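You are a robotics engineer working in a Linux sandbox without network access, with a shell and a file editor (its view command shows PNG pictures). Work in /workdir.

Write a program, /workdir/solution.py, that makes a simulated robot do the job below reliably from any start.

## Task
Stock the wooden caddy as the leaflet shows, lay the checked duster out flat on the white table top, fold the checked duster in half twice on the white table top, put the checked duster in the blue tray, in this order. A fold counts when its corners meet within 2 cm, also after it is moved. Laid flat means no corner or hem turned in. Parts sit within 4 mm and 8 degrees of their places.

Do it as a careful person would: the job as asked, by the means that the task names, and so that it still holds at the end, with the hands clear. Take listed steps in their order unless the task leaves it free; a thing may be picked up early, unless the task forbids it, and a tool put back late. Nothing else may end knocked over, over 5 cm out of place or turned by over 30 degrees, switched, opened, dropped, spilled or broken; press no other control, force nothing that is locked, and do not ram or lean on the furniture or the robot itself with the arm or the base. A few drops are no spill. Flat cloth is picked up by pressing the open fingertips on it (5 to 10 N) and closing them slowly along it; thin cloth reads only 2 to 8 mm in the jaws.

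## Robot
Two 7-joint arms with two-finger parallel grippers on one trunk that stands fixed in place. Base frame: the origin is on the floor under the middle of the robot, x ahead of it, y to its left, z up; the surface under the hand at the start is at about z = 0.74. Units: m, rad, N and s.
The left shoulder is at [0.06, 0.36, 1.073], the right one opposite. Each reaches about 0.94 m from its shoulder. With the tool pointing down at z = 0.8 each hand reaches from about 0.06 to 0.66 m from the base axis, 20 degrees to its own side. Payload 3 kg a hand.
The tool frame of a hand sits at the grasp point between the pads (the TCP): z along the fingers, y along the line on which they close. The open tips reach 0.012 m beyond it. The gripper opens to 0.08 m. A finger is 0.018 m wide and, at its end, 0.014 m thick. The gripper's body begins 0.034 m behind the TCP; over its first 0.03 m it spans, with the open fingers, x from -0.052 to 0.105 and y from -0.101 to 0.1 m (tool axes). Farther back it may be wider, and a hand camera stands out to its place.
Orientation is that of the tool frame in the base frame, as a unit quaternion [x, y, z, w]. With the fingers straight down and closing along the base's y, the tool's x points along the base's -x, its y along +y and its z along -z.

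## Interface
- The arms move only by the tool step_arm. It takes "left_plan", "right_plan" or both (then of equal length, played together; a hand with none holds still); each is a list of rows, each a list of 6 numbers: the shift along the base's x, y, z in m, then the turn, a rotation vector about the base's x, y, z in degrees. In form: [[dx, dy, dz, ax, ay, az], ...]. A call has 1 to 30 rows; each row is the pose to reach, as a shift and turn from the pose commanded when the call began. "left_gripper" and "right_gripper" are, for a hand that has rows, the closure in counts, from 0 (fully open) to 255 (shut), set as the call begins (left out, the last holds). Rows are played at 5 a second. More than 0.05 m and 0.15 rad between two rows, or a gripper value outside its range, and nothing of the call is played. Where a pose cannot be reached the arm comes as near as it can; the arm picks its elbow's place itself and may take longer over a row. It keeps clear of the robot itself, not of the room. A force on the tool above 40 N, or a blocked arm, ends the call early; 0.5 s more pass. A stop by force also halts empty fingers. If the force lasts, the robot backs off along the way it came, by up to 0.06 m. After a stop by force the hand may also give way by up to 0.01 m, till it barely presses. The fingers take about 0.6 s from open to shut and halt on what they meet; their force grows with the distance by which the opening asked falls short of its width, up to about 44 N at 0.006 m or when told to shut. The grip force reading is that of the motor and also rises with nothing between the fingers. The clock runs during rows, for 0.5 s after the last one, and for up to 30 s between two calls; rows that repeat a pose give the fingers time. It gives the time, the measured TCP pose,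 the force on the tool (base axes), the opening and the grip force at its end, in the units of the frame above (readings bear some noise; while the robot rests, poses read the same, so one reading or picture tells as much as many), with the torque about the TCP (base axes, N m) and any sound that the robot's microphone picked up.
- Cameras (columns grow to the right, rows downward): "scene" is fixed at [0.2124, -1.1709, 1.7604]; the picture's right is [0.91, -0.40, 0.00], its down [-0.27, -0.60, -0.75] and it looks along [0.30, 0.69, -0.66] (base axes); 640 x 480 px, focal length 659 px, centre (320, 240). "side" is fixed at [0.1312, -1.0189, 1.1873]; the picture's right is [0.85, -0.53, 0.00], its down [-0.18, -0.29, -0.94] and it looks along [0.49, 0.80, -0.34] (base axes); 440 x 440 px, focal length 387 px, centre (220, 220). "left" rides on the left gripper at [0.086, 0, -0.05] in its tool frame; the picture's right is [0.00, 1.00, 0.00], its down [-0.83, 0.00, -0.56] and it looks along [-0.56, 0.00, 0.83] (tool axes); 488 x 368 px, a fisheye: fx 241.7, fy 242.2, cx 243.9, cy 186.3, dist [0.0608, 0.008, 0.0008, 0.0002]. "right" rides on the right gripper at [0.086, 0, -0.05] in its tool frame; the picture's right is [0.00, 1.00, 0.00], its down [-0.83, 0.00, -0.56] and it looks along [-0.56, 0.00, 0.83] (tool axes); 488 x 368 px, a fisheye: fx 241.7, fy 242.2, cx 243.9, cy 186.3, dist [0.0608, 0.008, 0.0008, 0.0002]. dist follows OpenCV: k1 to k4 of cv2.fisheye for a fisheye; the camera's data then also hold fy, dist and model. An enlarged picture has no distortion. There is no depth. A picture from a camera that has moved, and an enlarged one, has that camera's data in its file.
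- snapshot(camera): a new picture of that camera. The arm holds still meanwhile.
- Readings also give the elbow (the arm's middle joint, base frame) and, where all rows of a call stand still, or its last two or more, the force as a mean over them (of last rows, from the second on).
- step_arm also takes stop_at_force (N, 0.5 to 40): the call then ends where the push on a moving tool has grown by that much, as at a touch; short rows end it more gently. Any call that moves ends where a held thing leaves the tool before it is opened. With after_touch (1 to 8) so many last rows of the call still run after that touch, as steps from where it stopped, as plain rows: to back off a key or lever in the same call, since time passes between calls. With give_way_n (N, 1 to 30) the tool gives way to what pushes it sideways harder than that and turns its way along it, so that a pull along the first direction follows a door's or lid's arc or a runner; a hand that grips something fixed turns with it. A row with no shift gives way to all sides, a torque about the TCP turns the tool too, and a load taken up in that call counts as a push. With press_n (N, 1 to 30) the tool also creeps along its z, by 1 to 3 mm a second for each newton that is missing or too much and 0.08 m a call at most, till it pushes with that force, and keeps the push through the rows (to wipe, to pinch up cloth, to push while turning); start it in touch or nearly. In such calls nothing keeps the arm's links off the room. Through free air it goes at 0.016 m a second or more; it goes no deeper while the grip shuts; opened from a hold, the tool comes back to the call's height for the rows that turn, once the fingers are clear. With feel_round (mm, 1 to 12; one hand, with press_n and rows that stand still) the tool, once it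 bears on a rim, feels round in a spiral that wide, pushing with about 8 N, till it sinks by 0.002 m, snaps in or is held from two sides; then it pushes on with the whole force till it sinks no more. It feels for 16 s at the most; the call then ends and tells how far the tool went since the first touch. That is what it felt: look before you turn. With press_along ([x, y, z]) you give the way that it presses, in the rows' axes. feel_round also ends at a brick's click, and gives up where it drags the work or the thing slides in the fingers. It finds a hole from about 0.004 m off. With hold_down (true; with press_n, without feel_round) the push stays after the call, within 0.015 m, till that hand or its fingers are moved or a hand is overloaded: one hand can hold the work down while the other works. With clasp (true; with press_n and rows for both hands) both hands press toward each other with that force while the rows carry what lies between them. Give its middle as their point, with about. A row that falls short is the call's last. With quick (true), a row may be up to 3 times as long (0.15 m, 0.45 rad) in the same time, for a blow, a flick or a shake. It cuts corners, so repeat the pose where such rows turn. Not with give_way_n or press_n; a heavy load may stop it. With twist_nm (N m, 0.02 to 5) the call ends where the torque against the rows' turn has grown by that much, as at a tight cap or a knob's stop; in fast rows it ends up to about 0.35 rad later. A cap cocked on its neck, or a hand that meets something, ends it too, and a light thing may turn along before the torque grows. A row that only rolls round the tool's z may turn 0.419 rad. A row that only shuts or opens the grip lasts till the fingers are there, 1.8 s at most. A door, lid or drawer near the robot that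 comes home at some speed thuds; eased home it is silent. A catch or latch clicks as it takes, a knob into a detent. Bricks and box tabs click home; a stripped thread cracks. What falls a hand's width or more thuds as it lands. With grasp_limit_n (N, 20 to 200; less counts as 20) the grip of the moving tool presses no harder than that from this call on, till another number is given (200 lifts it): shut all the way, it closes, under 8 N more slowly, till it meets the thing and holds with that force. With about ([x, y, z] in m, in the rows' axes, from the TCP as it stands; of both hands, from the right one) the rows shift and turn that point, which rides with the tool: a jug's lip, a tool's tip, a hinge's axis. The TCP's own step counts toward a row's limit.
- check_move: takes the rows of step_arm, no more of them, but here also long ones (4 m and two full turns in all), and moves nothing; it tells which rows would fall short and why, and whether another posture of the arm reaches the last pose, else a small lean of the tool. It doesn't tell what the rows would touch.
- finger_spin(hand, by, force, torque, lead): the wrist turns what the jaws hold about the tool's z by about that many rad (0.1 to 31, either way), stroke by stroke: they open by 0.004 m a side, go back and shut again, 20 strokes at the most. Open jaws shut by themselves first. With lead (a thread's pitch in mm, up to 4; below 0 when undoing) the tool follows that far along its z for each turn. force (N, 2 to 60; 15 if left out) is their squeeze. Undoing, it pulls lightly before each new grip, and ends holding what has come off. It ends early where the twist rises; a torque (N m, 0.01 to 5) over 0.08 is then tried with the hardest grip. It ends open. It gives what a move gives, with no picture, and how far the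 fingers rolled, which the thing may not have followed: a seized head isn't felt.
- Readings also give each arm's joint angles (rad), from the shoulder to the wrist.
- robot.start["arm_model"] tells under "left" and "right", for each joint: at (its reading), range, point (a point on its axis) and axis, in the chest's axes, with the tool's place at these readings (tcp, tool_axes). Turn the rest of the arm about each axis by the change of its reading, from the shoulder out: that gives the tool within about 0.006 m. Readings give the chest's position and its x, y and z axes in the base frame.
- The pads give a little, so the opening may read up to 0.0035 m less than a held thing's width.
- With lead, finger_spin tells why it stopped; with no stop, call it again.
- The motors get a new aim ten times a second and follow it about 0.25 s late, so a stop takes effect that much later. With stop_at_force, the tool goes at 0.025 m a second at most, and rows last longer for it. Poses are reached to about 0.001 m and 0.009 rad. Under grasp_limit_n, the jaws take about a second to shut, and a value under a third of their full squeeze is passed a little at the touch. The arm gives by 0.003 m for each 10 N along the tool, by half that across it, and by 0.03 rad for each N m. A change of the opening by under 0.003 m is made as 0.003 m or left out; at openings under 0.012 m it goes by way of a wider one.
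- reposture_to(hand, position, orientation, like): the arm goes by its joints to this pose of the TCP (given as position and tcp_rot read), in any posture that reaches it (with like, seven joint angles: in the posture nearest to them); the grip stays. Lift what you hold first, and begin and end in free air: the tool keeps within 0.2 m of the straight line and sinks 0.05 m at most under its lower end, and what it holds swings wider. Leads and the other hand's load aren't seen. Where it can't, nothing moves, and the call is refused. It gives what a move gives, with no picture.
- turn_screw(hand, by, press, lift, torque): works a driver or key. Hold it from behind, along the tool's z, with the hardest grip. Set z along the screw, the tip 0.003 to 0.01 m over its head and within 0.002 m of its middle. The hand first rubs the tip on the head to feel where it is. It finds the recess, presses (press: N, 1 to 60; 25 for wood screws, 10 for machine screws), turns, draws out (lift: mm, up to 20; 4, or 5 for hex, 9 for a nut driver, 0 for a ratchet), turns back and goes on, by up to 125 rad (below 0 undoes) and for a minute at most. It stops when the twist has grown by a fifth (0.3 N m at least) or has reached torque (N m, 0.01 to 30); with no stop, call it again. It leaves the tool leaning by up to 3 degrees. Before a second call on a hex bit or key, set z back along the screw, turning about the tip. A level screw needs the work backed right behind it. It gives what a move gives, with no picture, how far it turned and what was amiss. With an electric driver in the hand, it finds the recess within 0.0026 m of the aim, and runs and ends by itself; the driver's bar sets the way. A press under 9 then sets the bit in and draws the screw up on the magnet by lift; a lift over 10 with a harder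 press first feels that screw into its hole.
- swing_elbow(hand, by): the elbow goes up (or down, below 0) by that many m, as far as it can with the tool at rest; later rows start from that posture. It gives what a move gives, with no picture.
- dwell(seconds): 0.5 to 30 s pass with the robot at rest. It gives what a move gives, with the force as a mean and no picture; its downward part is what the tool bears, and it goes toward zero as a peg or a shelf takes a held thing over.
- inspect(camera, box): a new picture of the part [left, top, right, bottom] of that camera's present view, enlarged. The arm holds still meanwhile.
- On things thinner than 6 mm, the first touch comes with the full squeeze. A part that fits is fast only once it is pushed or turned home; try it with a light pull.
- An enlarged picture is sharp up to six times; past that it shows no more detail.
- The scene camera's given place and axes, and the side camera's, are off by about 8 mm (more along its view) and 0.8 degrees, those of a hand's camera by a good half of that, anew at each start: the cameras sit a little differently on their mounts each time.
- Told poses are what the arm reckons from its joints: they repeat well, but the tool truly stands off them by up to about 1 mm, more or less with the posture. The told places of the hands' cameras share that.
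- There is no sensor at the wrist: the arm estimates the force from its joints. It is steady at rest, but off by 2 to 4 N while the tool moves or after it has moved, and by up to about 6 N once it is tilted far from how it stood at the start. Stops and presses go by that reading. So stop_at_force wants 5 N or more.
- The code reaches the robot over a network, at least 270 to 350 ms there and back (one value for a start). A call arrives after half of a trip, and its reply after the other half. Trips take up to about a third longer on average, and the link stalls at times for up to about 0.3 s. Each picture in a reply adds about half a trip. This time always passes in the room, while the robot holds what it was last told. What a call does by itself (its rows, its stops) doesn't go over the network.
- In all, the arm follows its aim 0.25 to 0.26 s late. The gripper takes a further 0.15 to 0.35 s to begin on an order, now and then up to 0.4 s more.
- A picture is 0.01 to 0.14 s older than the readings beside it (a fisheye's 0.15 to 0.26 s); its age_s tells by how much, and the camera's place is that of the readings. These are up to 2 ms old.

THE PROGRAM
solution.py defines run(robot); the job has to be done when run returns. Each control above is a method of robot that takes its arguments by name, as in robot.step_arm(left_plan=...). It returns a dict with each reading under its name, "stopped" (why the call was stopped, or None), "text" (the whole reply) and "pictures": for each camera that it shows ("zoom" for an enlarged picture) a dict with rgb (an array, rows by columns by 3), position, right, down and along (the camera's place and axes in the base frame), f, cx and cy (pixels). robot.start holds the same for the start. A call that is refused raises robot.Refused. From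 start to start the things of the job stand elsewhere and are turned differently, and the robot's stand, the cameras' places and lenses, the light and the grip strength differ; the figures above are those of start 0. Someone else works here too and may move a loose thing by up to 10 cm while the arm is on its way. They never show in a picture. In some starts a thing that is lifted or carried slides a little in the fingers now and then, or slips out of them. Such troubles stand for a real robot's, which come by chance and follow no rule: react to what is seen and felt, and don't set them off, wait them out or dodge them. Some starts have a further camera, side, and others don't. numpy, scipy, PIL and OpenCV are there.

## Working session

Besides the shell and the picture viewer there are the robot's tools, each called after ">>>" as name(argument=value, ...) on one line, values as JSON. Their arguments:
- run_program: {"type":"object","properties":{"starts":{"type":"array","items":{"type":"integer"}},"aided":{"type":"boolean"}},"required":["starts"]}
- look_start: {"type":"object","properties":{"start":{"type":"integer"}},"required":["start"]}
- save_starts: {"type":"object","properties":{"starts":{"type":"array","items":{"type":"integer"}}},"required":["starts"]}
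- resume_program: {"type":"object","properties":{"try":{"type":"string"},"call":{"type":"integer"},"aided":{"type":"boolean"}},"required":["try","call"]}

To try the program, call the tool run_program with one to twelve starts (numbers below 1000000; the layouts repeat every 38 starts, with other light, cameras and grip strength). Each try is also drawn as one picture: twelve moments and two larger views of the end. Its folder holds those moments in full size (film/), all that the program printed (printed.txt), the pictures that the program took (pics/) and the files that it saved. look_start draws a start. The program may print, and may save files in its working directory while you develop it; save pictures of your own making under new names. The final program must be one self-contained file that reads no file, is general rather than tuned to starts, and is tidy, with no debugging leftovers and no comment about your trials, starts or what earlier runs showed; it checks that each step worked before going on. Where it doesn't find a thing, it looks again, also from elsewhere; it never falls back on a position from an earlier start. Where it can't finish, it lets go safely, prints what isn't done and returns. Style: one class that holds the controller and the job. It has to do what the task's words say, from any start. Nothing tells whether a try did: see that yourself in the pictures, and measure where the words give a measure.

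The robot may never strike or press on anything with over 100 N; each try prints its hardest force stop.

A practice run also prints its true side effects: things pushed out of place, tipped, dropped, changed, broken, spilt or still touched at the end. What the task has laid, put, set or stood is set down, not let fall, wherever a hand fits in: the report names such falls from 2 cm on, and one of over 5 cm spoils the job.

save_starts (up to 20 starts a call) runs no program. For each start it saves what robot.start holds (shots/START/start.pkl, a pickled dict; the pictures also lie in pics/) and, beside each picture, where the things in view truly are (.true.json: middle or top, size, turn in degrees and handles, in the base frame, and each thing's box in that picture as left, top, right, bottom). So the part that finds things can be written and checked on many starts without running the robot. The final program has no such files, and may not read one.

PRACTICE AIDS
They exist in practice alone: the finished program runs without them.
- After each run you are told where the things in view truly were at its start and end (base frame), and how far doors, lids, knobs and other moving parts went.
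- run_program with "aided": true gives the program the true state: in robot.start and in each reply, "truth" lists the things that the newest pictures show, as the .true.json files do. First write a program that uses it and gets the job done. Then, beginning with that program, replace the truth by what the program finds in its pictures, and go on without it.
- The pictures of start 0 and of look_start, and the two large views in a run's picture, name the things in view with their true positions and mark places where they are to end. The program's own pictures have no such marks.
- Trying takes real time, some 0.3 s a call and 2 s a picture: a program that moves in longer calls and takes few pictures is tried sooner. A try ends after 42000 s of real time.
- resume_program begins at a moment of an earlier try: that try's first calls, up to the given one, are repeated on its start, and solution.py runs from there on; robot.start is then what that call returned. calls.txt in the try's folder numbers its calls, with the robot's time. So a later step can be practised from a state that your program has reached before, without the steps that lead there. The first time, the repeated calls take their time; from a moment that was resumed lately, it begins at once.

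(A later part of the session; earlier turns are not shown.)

```bash
cd /workdir && for s in 160 168 180 181 183 185 175; do echo "== $s"; grep "^  P\|drift\|excess\|overhangs\|Trouble\|STAGE\|limit\|Error" runs/094_start$s/log.txt | cut -c1-220; done
```

```text
== 160
Trouble with the green spool: the fingers met something on the way down
STAGE stocked 208
STAGE flat
  excess [1.7956 3.2047 6.3461 6.4307]
  overhangs [-351.2048  -30.8866]
  excess [3.1232 4.1864 1.0358 3.1306]
  overhangs [ 5.1911 11.8516]
  excess [0.9475 2.8206 4.0723 4.7008]
  overhangs [10.7533 10.4792]
  P start [[-9, 162, 0], [-11, -151, -1], [404, 152, 1], [400, -163, 1]] l [  8. 146.  56.] w79.9 r [   9. -133.   56.] w79.9 draw 92
  P shut [[6, 157, 27], [7, -144, 30], [392, 157, 1], [398, -159, 1]] l [  9. 146.   4.] w2.0 r [   9. -133.    5.] w2.0 draw 92
  drift [-1.1438  4.3378] 0.029 1.7431772
  P apex [[101, 150, 213], [99, -151, 213], [305, 158, 1], [311, -157, 1]] l [101. 139. 190.] w2.0 r [  99. -141.  188.] w2.0 draw 92
  P over [[289, 146, 33], [294, -155, 35], [305, 159, 1], [326, -158, 1]] l [289. 135.  10.] w2.0 r [ 293. -144.    9.] w2.0 draw 92
  excess [11.6961  4.152   3.5692  5.0218]
  overhangs [-318.7932 -106.8422]
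  excess [ 5.5138  5.818  10.2954  1.9186]
  overhangs [10.8927 10.6914]
  P start [[-1, 5, 10], [-10, -7, -2], [308, 3, 1], [308, 0, 2]] l [  8. -16.  56.] w79.9 r [   7. -189.   56.] w79.5 draw 8
  P shut [[9, 3, 24], [8, -10, 24], [305, -5, 1], [305, -8, 2]] l [  9. -16.   6.] w3.3 r [  10. -188.    8.] w3.6 draw 8
  drift [-5.0612 -9.184 ] -0.032 1.7437248
  P apex [[135, 4, 159], [135, -10, 160], [296, -7, 1], [296, -10, 2]] l [136. -15. 142.] w2.6 r [ 138. -188.  145.] w3.0 draw 8
  P over [[278, -4, 30], [276, -18, 31], [305, -8, 1], [306, -11, 4]] l [277. -23.  13.] w2.6 r [ 277. -195.   14.] w3.3 draw 8
  excess [0.8582 6.4067 2.2982 3.6254]
  excess [2.3113 5.2022 3.1429 4.7921]
  excess [3.6503 4.8384 2.1731 4.8101]
  excess [  6.8828   6.1734 -20.2072   8.4611]
Trouble with the duster: its corners are not where they belong
Trouble in laying the duster out: the hands cannot lay it out
Trouble in laying the duster out: the hands cannot lay it out
Trouble in laying the duster out: the hands cannot lay it out
Trouble in laying the duster out: the hands cannot lay it out
Trouble in laying the duster out: the hands cannot lay it out
Trouble in laying the duster out: the hands cannot lay it out
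Trouble in laying the duster out: the hands cannot lay it out
Trouble in laying the duster out: the hands cannot lay it out
Trouble in laying the duster out: the hands cannot lay it out
Trouble in laying the duster out: the hands cannot lay it out
Trouble in laying the duster out: the hands cannot lay it out
Trouble in laying the duster out: the hands cannot lay it out
Trouble in laying the duster out: the hands cannot lay it out
Trouble in laying the duster out: the hands cannot lay it out
Trouble in laying the duster out: the hands cannot lay it out
Trouble in laying the duster out: the hands cannot lay it out
Trouble in laying the duster out: the hands cannot lay it out
Trouble in laying the duster out: the hands cannot lay it out
Trouble in laying the duster out: the hands cannot lay it out
Trouble in laying the duster out: the hands cannot lay it out
Trouble in laying the duster out: the hands cannot lay it out
Trouble in laying the duster out: the hands cannot lay it out
Trouble in laying the duster out: the hands cannot lay it out
Trouble in laying the duster out: the hands cannot lay it out
Trouble in laying the duster out: the hands cannot lay it out
Trouble in laying the duster out: the hands cannot lay it out
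Trouble in laying the duster out: the hands cannot lay it out
Trouble in laying the duster out: the hands cannot lay it out
Trouble in laying the duster out: the hands cannot lay it out
Trouble in laying the duster out: the hands cannot lay it out
    raise RuntimeError("it would not lie flat")
RuntimeError: it would not lie flat
== 168
STAGE stocked 177
Trouble in laying the duster out: a pose was out of reach
STAGE flat
  excess [5.464  3.0608 9.7673 1.9515]
  overhangs [-355.3339  -39.4558]
  excess [8.9729 2.511  9.2017 2.5284]
  overhangs [10.7262 12.5439]
  P start [[-2, 158, 1], [-8, -156, 0], [409, 154, 2], [405, -156, 1]] l [  8. 138.  56.] w80.0 r [   8. -139.   55.] w80.0 draw 22
  P shut [[8, 158, 17], [8, -152, 20], [409, 154, 2], [405, -156, 1]] l [  9. 138.   5.] w1.7 r [   9. -139.    4.] w1.7 draw 22
  drift [6.7458 2.0182] 0.004 1.8507544
  P apex [[174, 156, 205], [174, -154, 207], [393, 157, 2], [392, -154, 1]] l [174. 137. 192.] w1.7 r [ 173. -140.  191.] w1.7 draw 22
  P over [[376, 157, 23], [375, -154, 26], [393, 157, 2], [392, -154, 1]] l [376. 136.  11.] w1.7 r [ 375. -140.   10.] w1.7 draw 22
  excess [ 9.7171 -0.0067  2.3773  1.2652]
  overhangs [-391.1691 -182.9135]
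  excess [ 8.6056  0.0266 -0.6096  1.141 ]
  overhangs [ 9.6101 10.7235]
  P start [[-10, 2, -1], [-10, -2, 4], [301, 1, 1], [302, -1, 7]] l [  8. -19.  56.] w80.0 r [   8. -188.   56.] w80.0 draw 0
  P shut [[7, 3, 20], [4, -12, 35], [299, 1, 1], [299, -1, 8]] l [  8. -20.   5.] w2.9 r [  10. -187.    7.] w2.6 draw 0
  drift [-2.0704  0.7953] -0.006 1.734381
  P apex [[140, 4, 154], [141, -11, 170], [299, 1, 1], [299, -1, 8]] l [142. -19. 139.] w2.6 r [ 146. -187.  142.] w2.6 draw 0
  P over [[281, 6, 26], [282, -10, 41], [303, 2, 1], [302, 0, 9]] l [282. -17.  10.] w2.6 r [ 289. -185.   11.] w2.6 draw 0
  excess [3.1494 5.2851 4.7822 7.5454]
  excess [6.4143 7.7711 4.1474 5.3523]
  excess [7.0127 7.3964 3.6038 6.3051]
  excess [-27.3487   2.6339 -24.5457   2.3178]
Trouble with the duster: its corners are not where they belong
Trouble in laying the duster out: the hands cannot lay it out
Trouble in laying the duster out: the hands cannot lay it out
Trouble in laying the duster out: the hands cannot lay it out
Trouble in laying the duster out: the hands cannot lay it out
Trouble in laying the duster out: the hands cannot lay it out
Trouble in laying the duster out: the hands cannot lay it out
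Trouble in laying the duster out: the hands cannot lay it out
Trouble in laying the duster out: the hands cannot lay it out
Trouble in laying the duster out: the hands cannot lay it out
Trouble in laying the duster out: the hands cannot lay it out
Trouble in laying the duster out: the hands cannot lay it out
Trouble in laying the duster out: the hands cannot lay it out
Trouble in laying the duster out: the hands cannot lay it out
Trouble in laying the duster out: the hands cannot lay it out
Trouble in laying the duster out: the hands cannot lay it out
Trouble in laying the duster out: the hands cannot lay it out
Trouble in laying the duster out: the hands cannot lay it out
Trouble in laying the duster out: the hands cannot lay it out
Trouble in laying the duster out: the hands cannot lay it out
Trouble in laying the duster out: the hands cannot lay it out
Trouble in laying the duster out: the hands cannot lay it out
Trouble in laying the duster out: the hands cannot lay it out
Trouble in laying the duster out: the hands cannot lay it out
Trouble in laying the duster out: the hands cannot lay it out
Trouble in laying the duster out: the hands cannot lay it out
Trouble in laying the duster out: the hands cannot lay it out
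Trouble in laying the duster out: the hands cannot lay it out
Trouble in laying the duster out: the hands cannot lay it out
Trouble in laying the duster out: the hands cannot lay it out
Trouble in laying the duster out: the hands cannot lay it out
    raise RuntimeError("it would not lie flat")
RuntimeError: it would not lie flat
== 180
Trouble with the red pot: the fingers did not close on it
STAGE stocked 208
STAGE flat
  excess [-0.1217  3.347   7.1488  4.1906]
  overhangs [-348.698   -30.5321]
  excess [2.9333 2.7125 6.8301 4.1753]
  overhangs [11.3614 11.5437]
  P start [[-9, 159, -1], [-8, -158, 6], [402, 157, 1], [399, -158, 1]] l [  8. 139.  56.] w79.8 r [   7. -139.   56.] w80.1 draw 104
  P shut [[5, 151, 32], [7, -147, 29], [399, 159, 1], [399, -157, 1]] l [  9. 139.   5.] w2.0 r [   9. -138.    4.] w2.0 draw 104
  drift [-2.6557  1.4196] 0.002 1.4263923
  P apex [[90, 151, 218], [88, -149, 212], [294, 159, 1], [296, -154, 1]] l [ 89. 138. 190.] w2.0 r [  87. -141.  188.] w2.0 draw 104
  P over [[281, 150, 38], [277, -149, 35], [304, 160, 1], [302, -156, 1]] l [281. 137.  11.] w2.0 r [ 276. -140.   10.] w2.0 draw 104
  excess [8.6605 2.2057 3.21   4.3871]
  overhangs [-311.4452 -100.0742]
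  excess [8.3168 0.492  5.9672 1.7422]
  overhangs [10.2593  9.263 ]
  P start [[-7, 3, 3], [-11, -2, -1], [308, 0, 3], [307, -1, 1]] l [  8. -17.  56.] w80.1 r [   9. -185.   56.] w80.1 draw 32
  P shut [[8, 3, 22], [8, -1, 18], [308, 0, 3], [307, -1, 1]] l [  9. -16.   5.] w2.5 r [   9. -185.    5.] w2.5 draw 32
  drift [ 0.9545 -8.7264] -0.042 1.8429999
  P apex [[112, 2, 160], [112, -2, 156], [280, -8, 3], [279, -9, 1]] l [113. -17. 143.] w2.5 r [ 114. -186.  144.] w2.5 draw 32
  P over [[264, -7, 31], [263, -11, 28], [288, -7, 3], [287, -9, 1]] l [263. -27.  14.] w2.8 r [ 259. -195.   12.] w2.8 draw 32
  excess [1.8853 1.66   5.3671 3.9283]
  excess [3.6501 4.0887 0.261  1.038 ]
  excess [4.0389 5.245  0.3723 1.1756]
  excess [-0.3646  1.8636 -2.698  -2.1985]
STAGE stowed 0.018681541692269422
  excess [ 0.3826 -0.3902 -4.2311  4.0215]
STAGE home 0.016763054614240224
== 181
Trouble with the green spool: the fingers did not close on it
Trouble with the red pot: it does not sit in its place
STAGE stocked 220
Trouble in laying the duster out: it is not in the fingers
Trouble in laying the duster out: a pose was out of reach
STAGE flat
  excess [ 4.0915  4.1625 12.1742  1.8134]
  overhangs [-355.1959  -39.4497]
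  excess [6.6074 4.0632 8.805  0.6853]
  overhangs [6.8433 9.2781]
  excess [5.3259 4.0244 9.0184 1.4872]
  overhangs [7.3157 9.614 ]
#474 1038.9/1611 step  l n5 p[0.4686, -0.1116, 0.754] f[-0.8, -2.0, 1.0] w0.0796 r n5 p[0.4537, -0.3236, 0.7537] f[1.4, -1.1, 0.8] w0.0799  press_n stopped in row 5 (right hand): the force on the tool passed its limit at
  excess [5.4694 4.465  8.3624 1.7254]
  overhangs [ 8.7723 10.6248]
  P start [[-2, 157, 1], [-8, -159, 1], [406, 156, 7], [400, -153, 10]] l [  7. 136.  56.] w79.6 r [   8. -141.   56.] w79.9 draw 0
  P shut [[9, 154, 18], [7, -156, 24], [406, 156, 7], [400, -153, 10]] l [  9. 136.   4.] w1.7 r [  10. -140.    6.] w2.0 draw 0
  drift [-2.9656  0.5792] 0.005 1.604995
  P apex [[197, 154, 207], [194, -156, 208], [404, 156, 7], [399, -153, 10]] l [197. 137. 194.] w1.7 r [ 195. -139.  192.] w2.0 draw 0
  P over [[390, 156, 23], [386, -154, 28], [408, 157, 5], [408, -152, 11]] l [390. 138.  10.] w1.7 r [ 386. -138.   10.] w2.0 draw 0
  excess [8.9618 4.607  3.7811 1.2814]
  overhangs [-412.1721 -203.8907]
  excess [7.232  2.9337 4.9185 0.0557]
  overhangs [9.9054 7.9992]
  excess [ 7.3034  3.6558  5.3841 -0.0745]
  overhangs [10.8547 10.5008]
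  P start [[-12, 0, 2], [-12, -4, 8], [302, 3, 12], [301, 1, 9]] l [  9. -19.  56.] w79.9 r [   8. -186.   56.] w79.9 draw 0
  P shut [[8, 0, 15], [9, -7, 20], [306, 3, 12], [305, 1, 9]] l [  9. -20.   5.] w2.4 r [  10. -187.    6.] w2.7 draw 0
  drift [ 4.486  -1.4555] -0.011 1.8432264
  P apex [[143, 0, 152], [145, -6, 157], [306, 3, 12], [305, 1, 9]] l [144. -18. 141.] w2.4 r [ 146. -185.  143.] w2.7 draw 0
  P over [[294, 0, 25], [294, -7, 30], [316, 1, 11], [317, -2, 10]] l [294. -19.  15.] w2.7 r [ 294. -185.   11.] w2.7 draw 0
  excess [ 5.7082  4.7162 -1.1735  2.1512]
  excess [3.9803 3.0127 0.05   3.2313]
  excess [4.3608 4.425  0.14   3.8211]
  excess [1.4687 1.3567 0.9719 0.5394]
STAGE stowed 0.019026297590440465
  excess [1.6353 7.8907 1.0228 5.311 ]
STAGE home 0.01907878402833893
== 183
STAGE stocked 202
STAGE flat
  excess [4.7708 6.4216 0.9176 3.0342]
  overhangs [-33.6224 -23.9302]
#368 835.2/1389 step  l n5 p[0.458, -0.0382, 0.754] f[-3.0, -1.1, 1.6] w0.0801 r n5 p[0.433, -0.2498, 0.7537] f[-1.8, 1.3, 4.5] w0.0796  press_n stopped in row 5 (right hand): the force on the tool passed its limit at 46
#369 837.8/1396 step  l n7 p[0.4187, -0.0133, 0.7537] f[-2.1, -1.0, -1.0] w0.0801 r n7 p[0.3979, -0.2254, 0.754] f[-0.6, 2.3, 1.3] w0.0799  press_n stopped in row 7 (right hand): the force on the tool passed its limit at
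  excess [ 2.2916  1.99   -0.2568  3.7148]
  overhangs [6.3293 7.5592]
#383 868.5/1430 step  l n5 p[0.4219, -0.0133, 0.7539] f[-3.9, -0.7, 0.4] w0.0801 r n5 p[0.4016, -0.2256, 0.7541] f[-1.2, 0.4, 0.9] w0.0799  press_n stopped in row 5 (right hand): the force on the tool passed its limit at
  excess [ 2.705   2.2512 -0.9626  3.4071]
  overhangs [8.3083 8.9677]
  P start [[-8, 162, 0], [-11, -151, 1], [404, 149, 1], [403, -160, 3]] l [  8. 144.  56.] w80.1 r [   8. -133.   56.] w79.9 draw 0
  P shut [[9, 149, 23], [8, -147, 26], [384, 161, 1], [396, -147, 3]] l [  9. 144.   6.] w2.6 r [  10. -133.    5.] w2.4 draw 0
  drift [-13.3695  12.8234] 0.045 1.7164884
  P apex [[192, 144, 206], [193, -152, 211], [384, 161, 1], [396, -147, 3]] l [193. 139. 189.] w2.6 r [ 194. -140.  189.] w2.0 draw 0
  P over [[364, 149, 28], [380, -146, 32], [390, 163, 1], [403, -145, 1]] l [365. 144.  10.] w2.6 r [ 380. -133.   10.] w2.0 draw 0
  excess [10.5831  3.5931 -3.7034 -0.9664]
  overhangs [-404.082  -198.1453]
  excess [11.2048  5.697  -0.6596 -5.2586]
  overhangs [12.8798 11.5877]
  excess [ 4.6425  6.6303 -1.7698  0.116 ]
  overhangs [10.5416  7.0608]
  excess [ 3.5114  5.6119 -0.8676  0.1848]
  overhangs [10.4322  8.8807]
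  P start [[-8, 2, 1], [-10, -13, 1], [299, 6, 8], [299, 4, 1]] l [  8. -17.  56.] w79.9 r [   8. -184.   56.] w80.1 draw 0
  P shut [[8, -1, 21], [10, -19, 14], [305, 8, 8], [305, 6, 1]] l [  9. -18.   5.] w2.6 r [  10. -184.    5.] w3.3 draw 0
  drift [7.411  1.6169] 0.003 1.7667708
  P apex [[141, 0, 155], [140, -19, 148], [305, 8, 8], [306, 6, 1]] l [142. -17. 139.] w2.4 r [ 145. -184.  141.] w1.8 draw 0
  P over [[290, 1, 29], [290, -18, 22], [317, 8, 3], [316, 5, 1]] l [291. -15.  14.] w2.6 r [ 296. -182.   11.] w1.8 draw 0
  excess [3.5633 2.7302 6.7385 4.0241]
  excess [6.2794 5.3549 5.0018 2.2431]
  excess [6.4378 5.66   6.1439 2.1277]
  excess [3.7244 1.4037 1.9318 0.9065]
STAGE stowed 0.032140317359976425
  excess [ 6.3722 10.1813  3.1899 -3.8097]
STAGE home 0.031000000000000028
== 185
Trouble with the yellow spool: the fingers did not close on it
STAGE stocked 200
#252 501.2/696 step  l n1 p[0.5932, -0.0808, 0.7549] f[-0.4, -1.2, 2.2] w0.0224 r n1 p[0.7017, -0.3995, 0.7522] f[-0.9, -0.1, 1.2] w0.0031  press_n stopped in row 1 (right hand): the force on the tool passed its limit at
STAGE flat
  excess [1.1706 3.6002 6.8826 2.2786]
  overhangs [-348.666   -32.4517]
  excess [0.9399 3.4956 5.6798 2.229 ]
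  overhangs [1.3569 9.3257]
  excess [4.0651 3.4028 4.5304 2.4285]
  overhangs [8.3876 9.537 ]
  P start [[-4, 154, 4], [-8, -159, 6], [406, 159, 1], [403, -153, 1]] l [  8. 136.  56.] w80.1 r [   8. -141.   56.] w79.9 draw 120
  P shut [[9, 149, 24], [9, -158, 20], [403, 163, 1], [402, -150, 1]] l [ 10. 136.   6.] w2.2 r [   9. -141.    4.] w2.0 draw 120
  drift [ 0.074  13.3968] 0.042 1.5670161
  P apex [[74, 151, 209], [73, -156, 205], [281, 173, 1], [291, -139, 1]] l [ 73. 139. 191.] w2.0 r [  73. -139.  190.] w2.0 draw 120
  P over [[261, 167, 29], [273, -140, 25], [299, 172, 1], [291, -140, 1]] l [261. 153.  11.] w2.0 r [ 272. -123.   10.] w2.0 draw 120
  excess [13.4507  0.6208  2.8772  2.5301]
  overhangs [-298.3523  -88.877 ]
  excess [-0.8852  3.1314 10.9432  1.9008]
  overhangs [5.8303 5.5361]
  excess [2.3945 4.1285 8.8807 1.8967]
  overhangs [10.9516  8.8995]
  P start [[-11, 5, -1], [-8, -7, 3], [305, 3, 1], [305, -1, 3]] l [  8. -12.  56.] w79.6 r [   8. -184.   56.] w80.1 draw 54
  P shut [[9, 1, 25], [9, -10, 31], [301, 5, 1], [302, 1, 3]] l [  9. -14.   8.] w2.9 r [  10. -184.    6.] w4.0 draw 54
  drift [-5.371  1.632] -0.013 1.7550118
  P apex [[88, 3, 158], [89, -8, 164], [245, 6, 1], [246, 0, 3]] l [ 88. -12. 140.] w2.6 r [  92. -183.  145.] w2.6 draw 54
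  P over [[227, 5, 30], [228, -6, 36], [259, 3, 1], [260, -2, 3]] l [227. -10.  13.] w3.3 r [ 233. -180.   11.] w2.6 draw 54
  excess [3.7263 3.4154 6.2993 6.1184]
  excess [4.47   3.0359 4.7491 5.182 ]
  excess [4.2041 2.5647 5.3524 5.0804]
  excess [  5.4978  -2.2797 -31.7304  10.3598]
Trouble with the duster: its corners are not where they belong
Trouble in laying the duster out: the hands cannot lay it out
Trouble in laying the duster out: the hands cannot lay it out
Trouble in laying the duster out: the hands cannot lay it out
Trouble in laying the duster out: the hands cannot lay it out
Trouble in laying the duster out: the hands cannot lay it out
Trouble in laying the duster out: the hands cannot lay it out
Trouble in laying the duster out: the hands cannot lay it out
Trouble in laying the duster out: the hands cannot lay it out
Trouble in laying the duster out: the hands cannot lay it out
Trouble in laying the duster out: the hands cannot lay it out
Trouble in laying the duster out: the hands cannot lay it out
Trouble in laying the duster out: the hands cannot lay it out
Trouble in laying the duster out: the hands cannot lay it out
Trouble in laying the duster out: the hands cannot lay it out
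Trouble in laying the duster out: the hands cannot lay it out
Trouble in laying the duster out: the hands cannot lay it out
Trouble in laying the duster out: the hands cannot lay it out
Trouble in laying the duster out: the hands cannot lay it out
Trouble in laying the duster out: the hands cannot lay it out
Trouble in laying the duster out: the hands cannot lay it out
Trouble in laying the duster out: the hands cannot lay it out
Trouble in laying the duster out: the hands cannot lay it out
Trouble in laying the duster out: the hands cannot lay it out
Trouble in laying the duster out: the hands cannot lay it out
Trouble in laying the duster out: the hands cannot lay it out
Trouble in laying the duster out: the hands cannot lay it out
Trouble in laying the duster out: the hands cannot lay it out
Trouble in laying the duster out: the hands cannot lay it out
Trouble in laying the duster out: the hands cannot lay it out
Trouble in laying the duster out: the hands cannot lay it out
    raise RuntimeError("it would not lie flat")
RuntimeError: it would not lie flat
== 175
STAGE stocked 175
Trouble in laying the duster out: it is not in the fingers
#407 951.6/1813 step  l n11 p[0.4849, -0.1145, 0.7541] f[0.6, -2.5, 2.8] w0.0201 r n11 p[0.4479, -0.4391, 0.7546] f[0.5, -0.2, 1.1] w0.0205  press_n stopped in row 4 (right hand): the force on the tool passed its limit a
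#421 980.9/1842 step  l n11 p[0.4964, -0.1159, 0.7542] f[-0.3, -3.1, 1.3] w0.0201 r n11 p[0.4568, -0.4383, 0.7525] f[-0.4, 0.3, 0.4] w0.0205  press_n stopped in row 3 (right hand): the force on the tool passed its limit 
#436 1011.3/1872 step  l n11 p[0.5029, -0.1145, 0.7541] f[0.7, -2.1, 1.4] w0.0201 r n11 p[0.4736, -0.3871, 0.7521] f[-2.4, 0.2, 8.2] w0.0205  press_n stopped in row 3 (right hand): the force on the tool passed its limit 
#450 1040.9/1902 step  l n11 p[0.5142, -0.1055, 0.7543] f[-0.8, -1.3, 2.3] w0.0201 r n11 p[0.4852, -0.3521, 0.7524] f[-0.6, 1.8, -0.9] w0.0205  press_n stopped in row 2 (right hand): the force on the tool passed its limi
STAGE flat
Trouble with the duster: there is no place at which the hands can fold it
STAGE flat
Trouble with the duster: there is no place at which the hands can fold it
STAGE flat
Trouble with the duster: there is no place at which the hands can fold it
STAGE flat
Trouble with the duster: there is no place at which the hands can fold it
STAGE flat
Trouble with the duster: there is no place at which the hands can fold it
STAGE flat
Trouble with the duster: there is no place at which the hands can fold it
    raise RuntimeError("it would not stay folded")
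RuntimeError: it would not stay folded
```

```bash
cd /workdir && cat src/a_head.py src/h_cloth.py
```

```text
"""Stock the caddy, lay the duster flat, fold it twice and put it in the tray.

Lengths are in metres and angles in radians, in the base frame unless said
otherwise. A pose is a 4 x 4 matrix; a place on the table is (x, y, yaw).
"""
import itertools
from collections import namedtuple
from contextlib import suppress

import cv2
import numpy as np
from scipy import ndimage
from scipy.optimize import least_squares
from scipy.spatial.transform import Rotation

HANDS = ("left", "right")
OTHER = {"left": "right", "right": "left"}
SIDE = {"left": 1.0, "right": -1.0}
FULL_OPEN = 0.08
CAMERA_SEAT = np.array([0.086, 0.0, -0.05])
STAND_HALF = np.array([0.165, 0.51])
COLUMN_RADIUS = 0.1

TABLE_Z = 0.74
TABLE_HALF = np.array([0.352, 0.685])
WALL_GAP = 0.0
TRAY_HALF = np.array([0.145, 0.1175])
TRAY_HEIGHT = 0.035
TRAY_FLOOR = 0.004
LEAFLET_HALF_WIDTH = 0.21
LEAFLET_HEIGHT = 0.265
LEAFLET_SETBACK = 0.096
LEAFLET_DEPTH = 0.193

HUES = {"red": 2, "amber": 32, "yellow": 49, "green": 141, "blue": 221}
BOARD_HALF = np.array([0.066, 0.126])
BOARD_Z = TABLE_Z + 0.018
PEG_RADIUS, PEG_Z, DISC_RADIUS = 0.005, TABLE_Z + 0.07, 0.026
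HOLE_RADIUS, HOLE_Z, DOT_RADIUS, DOT_X = 0.0173, TABLE_Z + 0.006, 0.0063, -0.056
POST_RADIUS, POST_Z, POST_XY = 0.014, TABLE_Z + 0.08, (-0.031, -0.088)
CARRY_Z = POST_Z + 0.02
JAW_PLAY = 0.011
SPINS = np.radians(np.arange(0, 360, 10))

DUSTER_HALF = np.array([0.207, 0.157])
FOLDED_HALF, QUARTER_HALF = DUSTER_HALF[::-1] / [1, 2], DUSTER_HALF[::-1] / 2
CHECK = 0.0356
HEM_STRIPE = 0.0055
HEAP_Z = TABLE_Z + 0.07
PINCH_Z = TABLE_Z + 0.014
THINNEST, DOUBLE = 0.0012, 0.00215
SLIDE_SPAN, TIP_SPAN = 0.02, 0.042
RETRY_SPANS = (TIP_SPAN, 0.07, 0.052, FULL_OPEN)
INSET = 0.031
NARROWEST = 0.16
LONGEST_HANG = 0.5
DRAG = 0.06
EDGE_GAP = 0.035
PRESS_REACH, FOLD_REACH = 0.36, 0.77
HOVER = 0.08
GIVE = 0.00055
OVERHANG = 0.0105
HOOK_TILT, HOOK_INSET, HOOK_DEPTH = 0.25, 0.02, 0.02
# How far inside the table's edge and how high over it the open hand goes, as its outer finger lifts a hem.
HOOK_TRACK = ((0.008, 0.07), (0.008, 0.0065), (0.028, 0.0065), (0.035, 0.0115), (0.035, 0.025),
              *np.linspace((0.029, 0.0235), (0.009, 0.018), 4))

# A round part: its radius, the radius of its bore, its height, its outer rims as (radius, height),
# how high over its foot it is gripped, and the height at which it enters its seat.
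Shape = namedtuple("Shape", "name radius bore height rims grip mouth")
SPOOL = Shape("spool", 0.022, 0.0058, 0.044, ((0.022, 0.0), (0.022, 0.044)), 0.033, PEG_Z)
POT = Shape("pot", 0.018, 0.0, 0.048, ((0.016, 0.002), (0.018, 0.039), (0.018, 0.048)), 0.041, BOARD_Z)
ROLL = Shape("tape roll", 0.027, 0.017, 0.019, ((0.027, 0.0), (0.027, 0.019)), 0.02, POST_Z)

# A part: where its foot is and which way its axis points. The leaflet's steps give that in the caddy's frame.
Part = namedtuple("Part", "colour shape spot axis", defaults=[(0.0, 0.0, 1.0)])
STOCK = (Part("green", SPOOL, (0.036, -0.093, BOARD_Z)), Part("yellow", SPOOL, (0.036, -0.031, BOARD_Z)),
         Part("red", SPOOL, (0.036, 0.031, BOARD_Z)), Part("white", SPOOL, (0.036, 0.093, BOARD_Z)),
         Part("yellow", POT, (-0.028, -0.019, HOLE_Z)), Part("red", POT, (-0.028, 0.037, HOLE_Z)),
         Part("blue", POT, (-0.028, 0.093, HOLE_Z)),
         *(Part("amber", ROLL, (*POST_XY, BOARD_Z + below * ROLL.height)) for below in range(3)))

# A way to take cloth: how much it promises, the two spots to pinch, how far it will hang, and whether nearly open.
Hold = namedtuple("Hold", "merit spots hang opened")



    # ------------------------------------------------------------ handling cloth

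    def free_room(self, points, overhang=0.0):
        """How far points lie from the things on the table and from its edge, which they may pass by overhang."""
        raster = level_grid(self.table, 0.85, 0.005, TABLE_Z)[..., :2]
        things = [block(self.tray, TRAY_HALF, TABLE_Z), *self.obstacles()]
        room = np.min([(TABLE_HALF + overhang - np.abs(to_local(self.table, raster))).min(-1),
                       *(side_gap(thing, raster) for thing in things)], 0)
        cells = np.moveaxis((points - raster[0, 0]) / 0.005, -1, 0)[::-1]
        return ndimage.map_coordinates(room, cells, order=1, cval=-1)

    def work_spot(self, left=0.0, clear=0.42):
        """The middle of the room for the duster: before the robot or to the left of that, but clear of the caddy."""
        along = min(to_local(self.table, [0.55, left])[1], to_local(self.table, self.caddy)[1] - clear)
        return to_base(self.table, [-0.18, along])

    def reaching(self, hand, position, yaw, lean):
        """A tool pose that leans toward yaw by lean, tilted outward or inward as far as the arm needs."""
        shoulder = self.arms[hand]["points"][0]
        for tilt in np.arange(0.0, 0.9, 0.06) * np.sign(length(position[:2] - shoulder[:2]) - 0.45):
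            pose = tool_pose(position, yaw, lean * heading(yaw) + tilt * unit(position[:2] - shoulder[:2]))
            hub, fingers = transform(pose, [0, 0, -0.207]) - shoulder, pose[:3, 2]
            if 0.23 < length(hub - 0.088 * unit(hub - fingers * (hub @ fingers))) < 0.695:
                break
        return pose

    def plan_pinches(self, tracks, opening, leaning=np.inf, pressed=(0,)):
        """Plan for hands to come down on the first place of their tracks, follow them and rise from the last.

        A track's rows are x, y, yaw and z; the jaws close across the yaw. A hand may lean in the first rows.
        In the pressed rows its fingertips are level, and its arm is stretched far enough to press gently.
        """
        choices = {}
        for hand, track in tracks.items():
            if pressed and length(track[0, :2] - self.arms[hand]["points"][0, :2]) < PRESS_REACH:
                return None
            choices[hand] = []
            for flip, lean in grid([0.0, np.pi], [0.0, 0.2, -0.2, 0.4, -0.4, 0.6]):
                path = [self.reaching(hand, row[[0, 1, 3]], row[2] + flip, lean * (k < leaning)) for k, row in enumerate(track)]
                path = [shifted(pose, 0.035 * abs(pose[2, 1])) for pose in path]
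                for k in pressed:
                    path[k] = tool_pose(track[k, [0, 1, 3]], track[k, 2] + flip, lean * heading(track[k, 2] + flip))
                choices[hand].append((2 * abs(lean) + 20 * abs(path[0][2, 1]),
                                      [shifted(path[0], HOVER), *path, shifted(path[-1], HOVER)]))
        return self.plan(choices, opening, 0.005)

    def follow(self, plan, first, last, step, **options):
        """Take the hands through a stretch of their planned paths."""
        return self.move({hand: way["path"][first:last] for hand, way in plan.items()}, step, **options)

    def nudge(self, shifts, step=0.01, **options):
        """Shift hands, each by its own level vector and, if a third number is given, upward."""
        return self.move({hand: [shifted(self.aim[hand], sum(shift[2:]), shift)] for hand, shift in shifts.items()},
                         step, **options)

    def bear_down(self, hands, press):
        """Feel gently for the cloth and press the fingertips on it. Gives the options of a move that keep the push up."""
        for hand in hands:
            self.nudge({hand: (0, 0, -0.012)}, 0.0015, stop_at_force=5)
        push = {"press_n": press, "press_along": [0, 0, -1]}
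        self.nudge(dict.fromkeys(hands, (0, 0)), settle=4, **push)
        return push

    def work_jaws(self, hands, opening, press):
        """Open or shut the jaws along the cloth that they press on."""
        if self.set_jaws(hands, opening, grasp_limit_n=200, **self.bear_down(hands, press)):
            self.set_jaws(hands, opening)
        self.ease_off(hands, press)

    def slide(self, plan, opening):
        """Press the fingertips on the duster and slide it as planned."""
        self.come_down(plan, opening)
        push = self.bear_down(plan, 8)
        self.move({hand: [shifted(pose, self.aim[hand][2, 3] - pose[2, 3]) for pose in way["path"][2:-1]]
                   for hand, way in plan.items()}, 0.012, settle=2, **push)
        self.ease_off(plan, 8)
        self.withdraw(plan)

    def ease_off(self, hands, press):
        """Take the push off the fingertips."""
        self.nudge(dict.fromkeys(hands, (0, 0, 0.005 + GIVE * press)), 0.02, settle=2)
        self.aim.update({hand: self.pose(hand) for hand in hands})

    def come_down(self, plan, opening):
        """Bring the open fingers down to the first place of a plan."""
        self.take_up(plan)
        self.move({hand: [way["path"][0], *(shifted(way["path"][1], up) for up in (0.014, 0.005, 0.0))]
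                   for hand, way in plan.items()}, 0.025, opening=opening)

    def pinch(self, plan, opening, press):
        """Pinch up cloth where a plan comes down."""
        self.come_down(plan, opening)
        self.work_jaws(plan, 0.0, press)
        self.check_hold(plan)

    def check_hold(self, hands):
        """Make sure that hands have cloth in their jaws."""
        if min(map(self.opening, hands)) < THINNEST:
            raise RuntimeError("it is not in the fingers")

    def withdraw(self, hands):
        """Raise hands off the cloth, and a little apart if they are two."""
        middle = np.mean([self.aim[hand][:2, 3] for hand in hands], 0)
        self.move({hand: [shifted(self.aim[hand], 0.7 * HOVER),
                          shifted(self.aim[hand], HOVER, 0.025 * unit(self.aim[hand][:2, 3] - middle))] for hand in hands}, 0.025, exact=False)

    def let_go(self, hands, opening):
        """Open the jaws and rise."""
        self.set_jaws(hands, opening)
        self.move({hand: [shifted(self.aim[hand], HOVER)] for hand in hands}, 0.025, exact=False)

    def put_down(self):
        """After a mishap, bring what the hands still hold well over the table, lower it and let go."""
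        hands = [hand for hand in HANDS if self.opening(hand) < 0.02 or self.aim[hand][2, 3] < CARRY_Z]
        if any(THINNEST < self.opening(hand) < 0.02 for hand in hands):
            spots = np.array([self.aim[hand][:3, 3] for hand in hands])
            inward = max(0.2 - TABLE_HALF[0] - to_local(self.table, spots)[:, 0].max(), 0) * heading(self.table[2])
            low = PINCH_Z + 0.03 if self.free_room(spots[:, :2] + inward, 0.2).min() > 0.1 else CARRY_Z
            sink = max(spots[:, 2].min() - low, -0.01)
            with suppress(RuntimeError):
                self.move({hand: [shifted(self.aim[hand], 0.01), *(shifted(self.aim[hand], up, inward) for up in (0.01, -sink))]
                           for hand in hands}, 0.025)
        for hand in hands:
            with suppress(RuntimeError):
                self.let_go([hand], TIP_SPAN)

    def lay_track(self, hold, end, hang, kind, heights):
        """Rows of x, y, yaw and z along which cloth is lifted at hold and drawn out flat to end.

        Either its tail is set on the table, or all of it is lowered before the table and drawn "in" over the edge.
        heights tell how far it rises straight up, how high it is drawn along and how high that ends.
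        """
        rise, low, last = heights
        if kind == "in":
            edge = to_local(self.table, end)[0] + TABLE_HALF[0]
            slope = [(edge + 0.05, hang + 0.015), (edge + 0.05, low + 0.02), (edge, low), (0.05, low)]
        else:
            slope = [(hang + DRAG, hang + 0.015), (0.6 * hang + 0.7 * DRAG, 0.7 * hang), (0.13, 0.11), (0.06, 0.05)]
        aloft = hold + (to_base(end, [-slope[0][0], 0.0, end[2]]) - hold) * [[0.0] * 3, [0.25, 0.25, 0.6], [0.6, 0.6, 1.0]]
        return np.array([*([*place, PINCH_Z + up + 0.015] for place, up in zip(aloft, (rise, (rise + 2 * hang) / 3, hang))),
                         *([*to_base(end, [-back, 0.0, end[2]]), PINCH_Z + up] for back, up in (*slope, (0.005, low), (0.0, last)))])

    def lay_ends(self, grip, hang, width, kind, goal):
        """The places to which a grip may draw cloth, and how ill each suits for room, reach and its goal.

        It is drawn "in" over the table's edge, "out" till its leading hem has passed the edge, or just "on" the table.
        """
        depth, spares, yaws = {"in": (hang + EDGE_GAP, np.arange(-0.03, 0.14, 0.01), [0]),
                               "out": (-0.015, np.zeros(1), [180]),
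                               "on": (0.04, np.arange(0.0, 0.5, 0.02), range(-180, 180, 10))}[kind]
        ends = self.on_table(depth + spares - TABLE_HALF[0], np.arange(-0.6, 0.6, 0.02), np.radians(yaws))
        cloth = grid(np.linspace(-hang - DRAG - 0.1 * (kind == "out"), 0.03, 8), np.linspace(-0.5, 0.5, 7) * width)
        room = self.free_room(to_base(ends[:, None], cloth), kind != "on").reshape(-1, 8, 7)
        costs = 2 * np.exp(-room[:, 1:].min((1, 2)) / 0.025) + 3 * length(to_base(ends, [-0.45 * hang, 0.0]) - goal)
        spares = to_local(self.table, ends)[:, 0] + TABLE_HALF[0] - depth
        costs += np.exp(-room.min((1, 2)) / 0.03) * (kind != "in") + np.maximum(5 * spares, -15 * spares) * (kind != "on")
        for (hand, pinch), (back, least, most) in itertools.product(grip.items(), (
                (0.0, 0.25, 0.815), (hang - INSET, 0.42, 0.9), (hang + DRAG, 0.25, 0.9))):
            arm = to_base(ends, pinch[:2] - [back, 0]) - self.arms[hand]["points"][0, :2]
            costs += 30 * ((length(arm) - 0.7).clip(0) ** 2 + (least - length(arm)).clip(0) + (length(arm) > most))
            if len(grip) == 2:
                askew = wrap(ends[:, 2] + bearing(pinch[:2]) - bearing(arm))
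                costs += 100 * (0.12 + 0.2 * back - SIDE[hand] * 2 * length(pinch[:2]) * askew).clip(0) ** 2
        return ends, costs

    def plan_lay(self, grips, hang, width, opening, heights, goal=None):
        """Plan to lift cloth and draw it out flat where there is most room. Gives the cost, the plan and its end.

        grips are the (hold, grip, kinds) to choose from: the hold (x, y, yaw, z) faces the way the cloth is to be
        drawn, the grip gives each hand's pinch (x, y, yaw) in its frame, and kinds tells what each kind of lay costs.
        """
        options = []
        for hold, grip, kinds in grips:
            start = self.plan_pinches(tracks_of(grip, hold[None]), opening)
            for kind in kinds if start else ():
                ends, costs = self.lay_ends(grip, hang, width, kind, self.work_spot() if goal is None else goal)
                facing = bearing(grip["left"][:2]) - np.pi / 2 if len(grip) == 2 else -hold[2]
                turns = wrap(ends[:, 2] + facing) - wrap(hold[2] + facing)
                costs += kinds[kind] + 0.15 * np.abs(turns) + self.cost_of(start)
                for _ in range(6 if kind == "on" else 3):
                    best = costs.argmin()
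                    end = np.r_[ends[best, :2], hold[2] + turns[best]]
                    tracks = tracks_of(grip, np.vstack([hold, self.lay_track(hold[:3], end, hang, kind, heights)]))
                    options += [(costs[best], end, tracks, np.inf, kind), (costs[best] + 2, end, tracks, 3, kind)]
                    costs[length(ends[:, :2] - ends[best, :2]) + 0.15 * np.abs(turns - turns[best]) < 0.055] = np.inf
        for cost, end, tracks, leaning, kind in sorted(options, key=lambda option: option[0])[:20]:
            plan = cost < 25 and self.plan_pinches(tracks, opening, leaning)
            if plan:
                print("  lay", round(cost, 2), *tracks, end, kind, leaning, round(self.cost_of(plan), 1))
                return cost, plan, end
        raise RuntimeError("the hands cannot lay it out")
```

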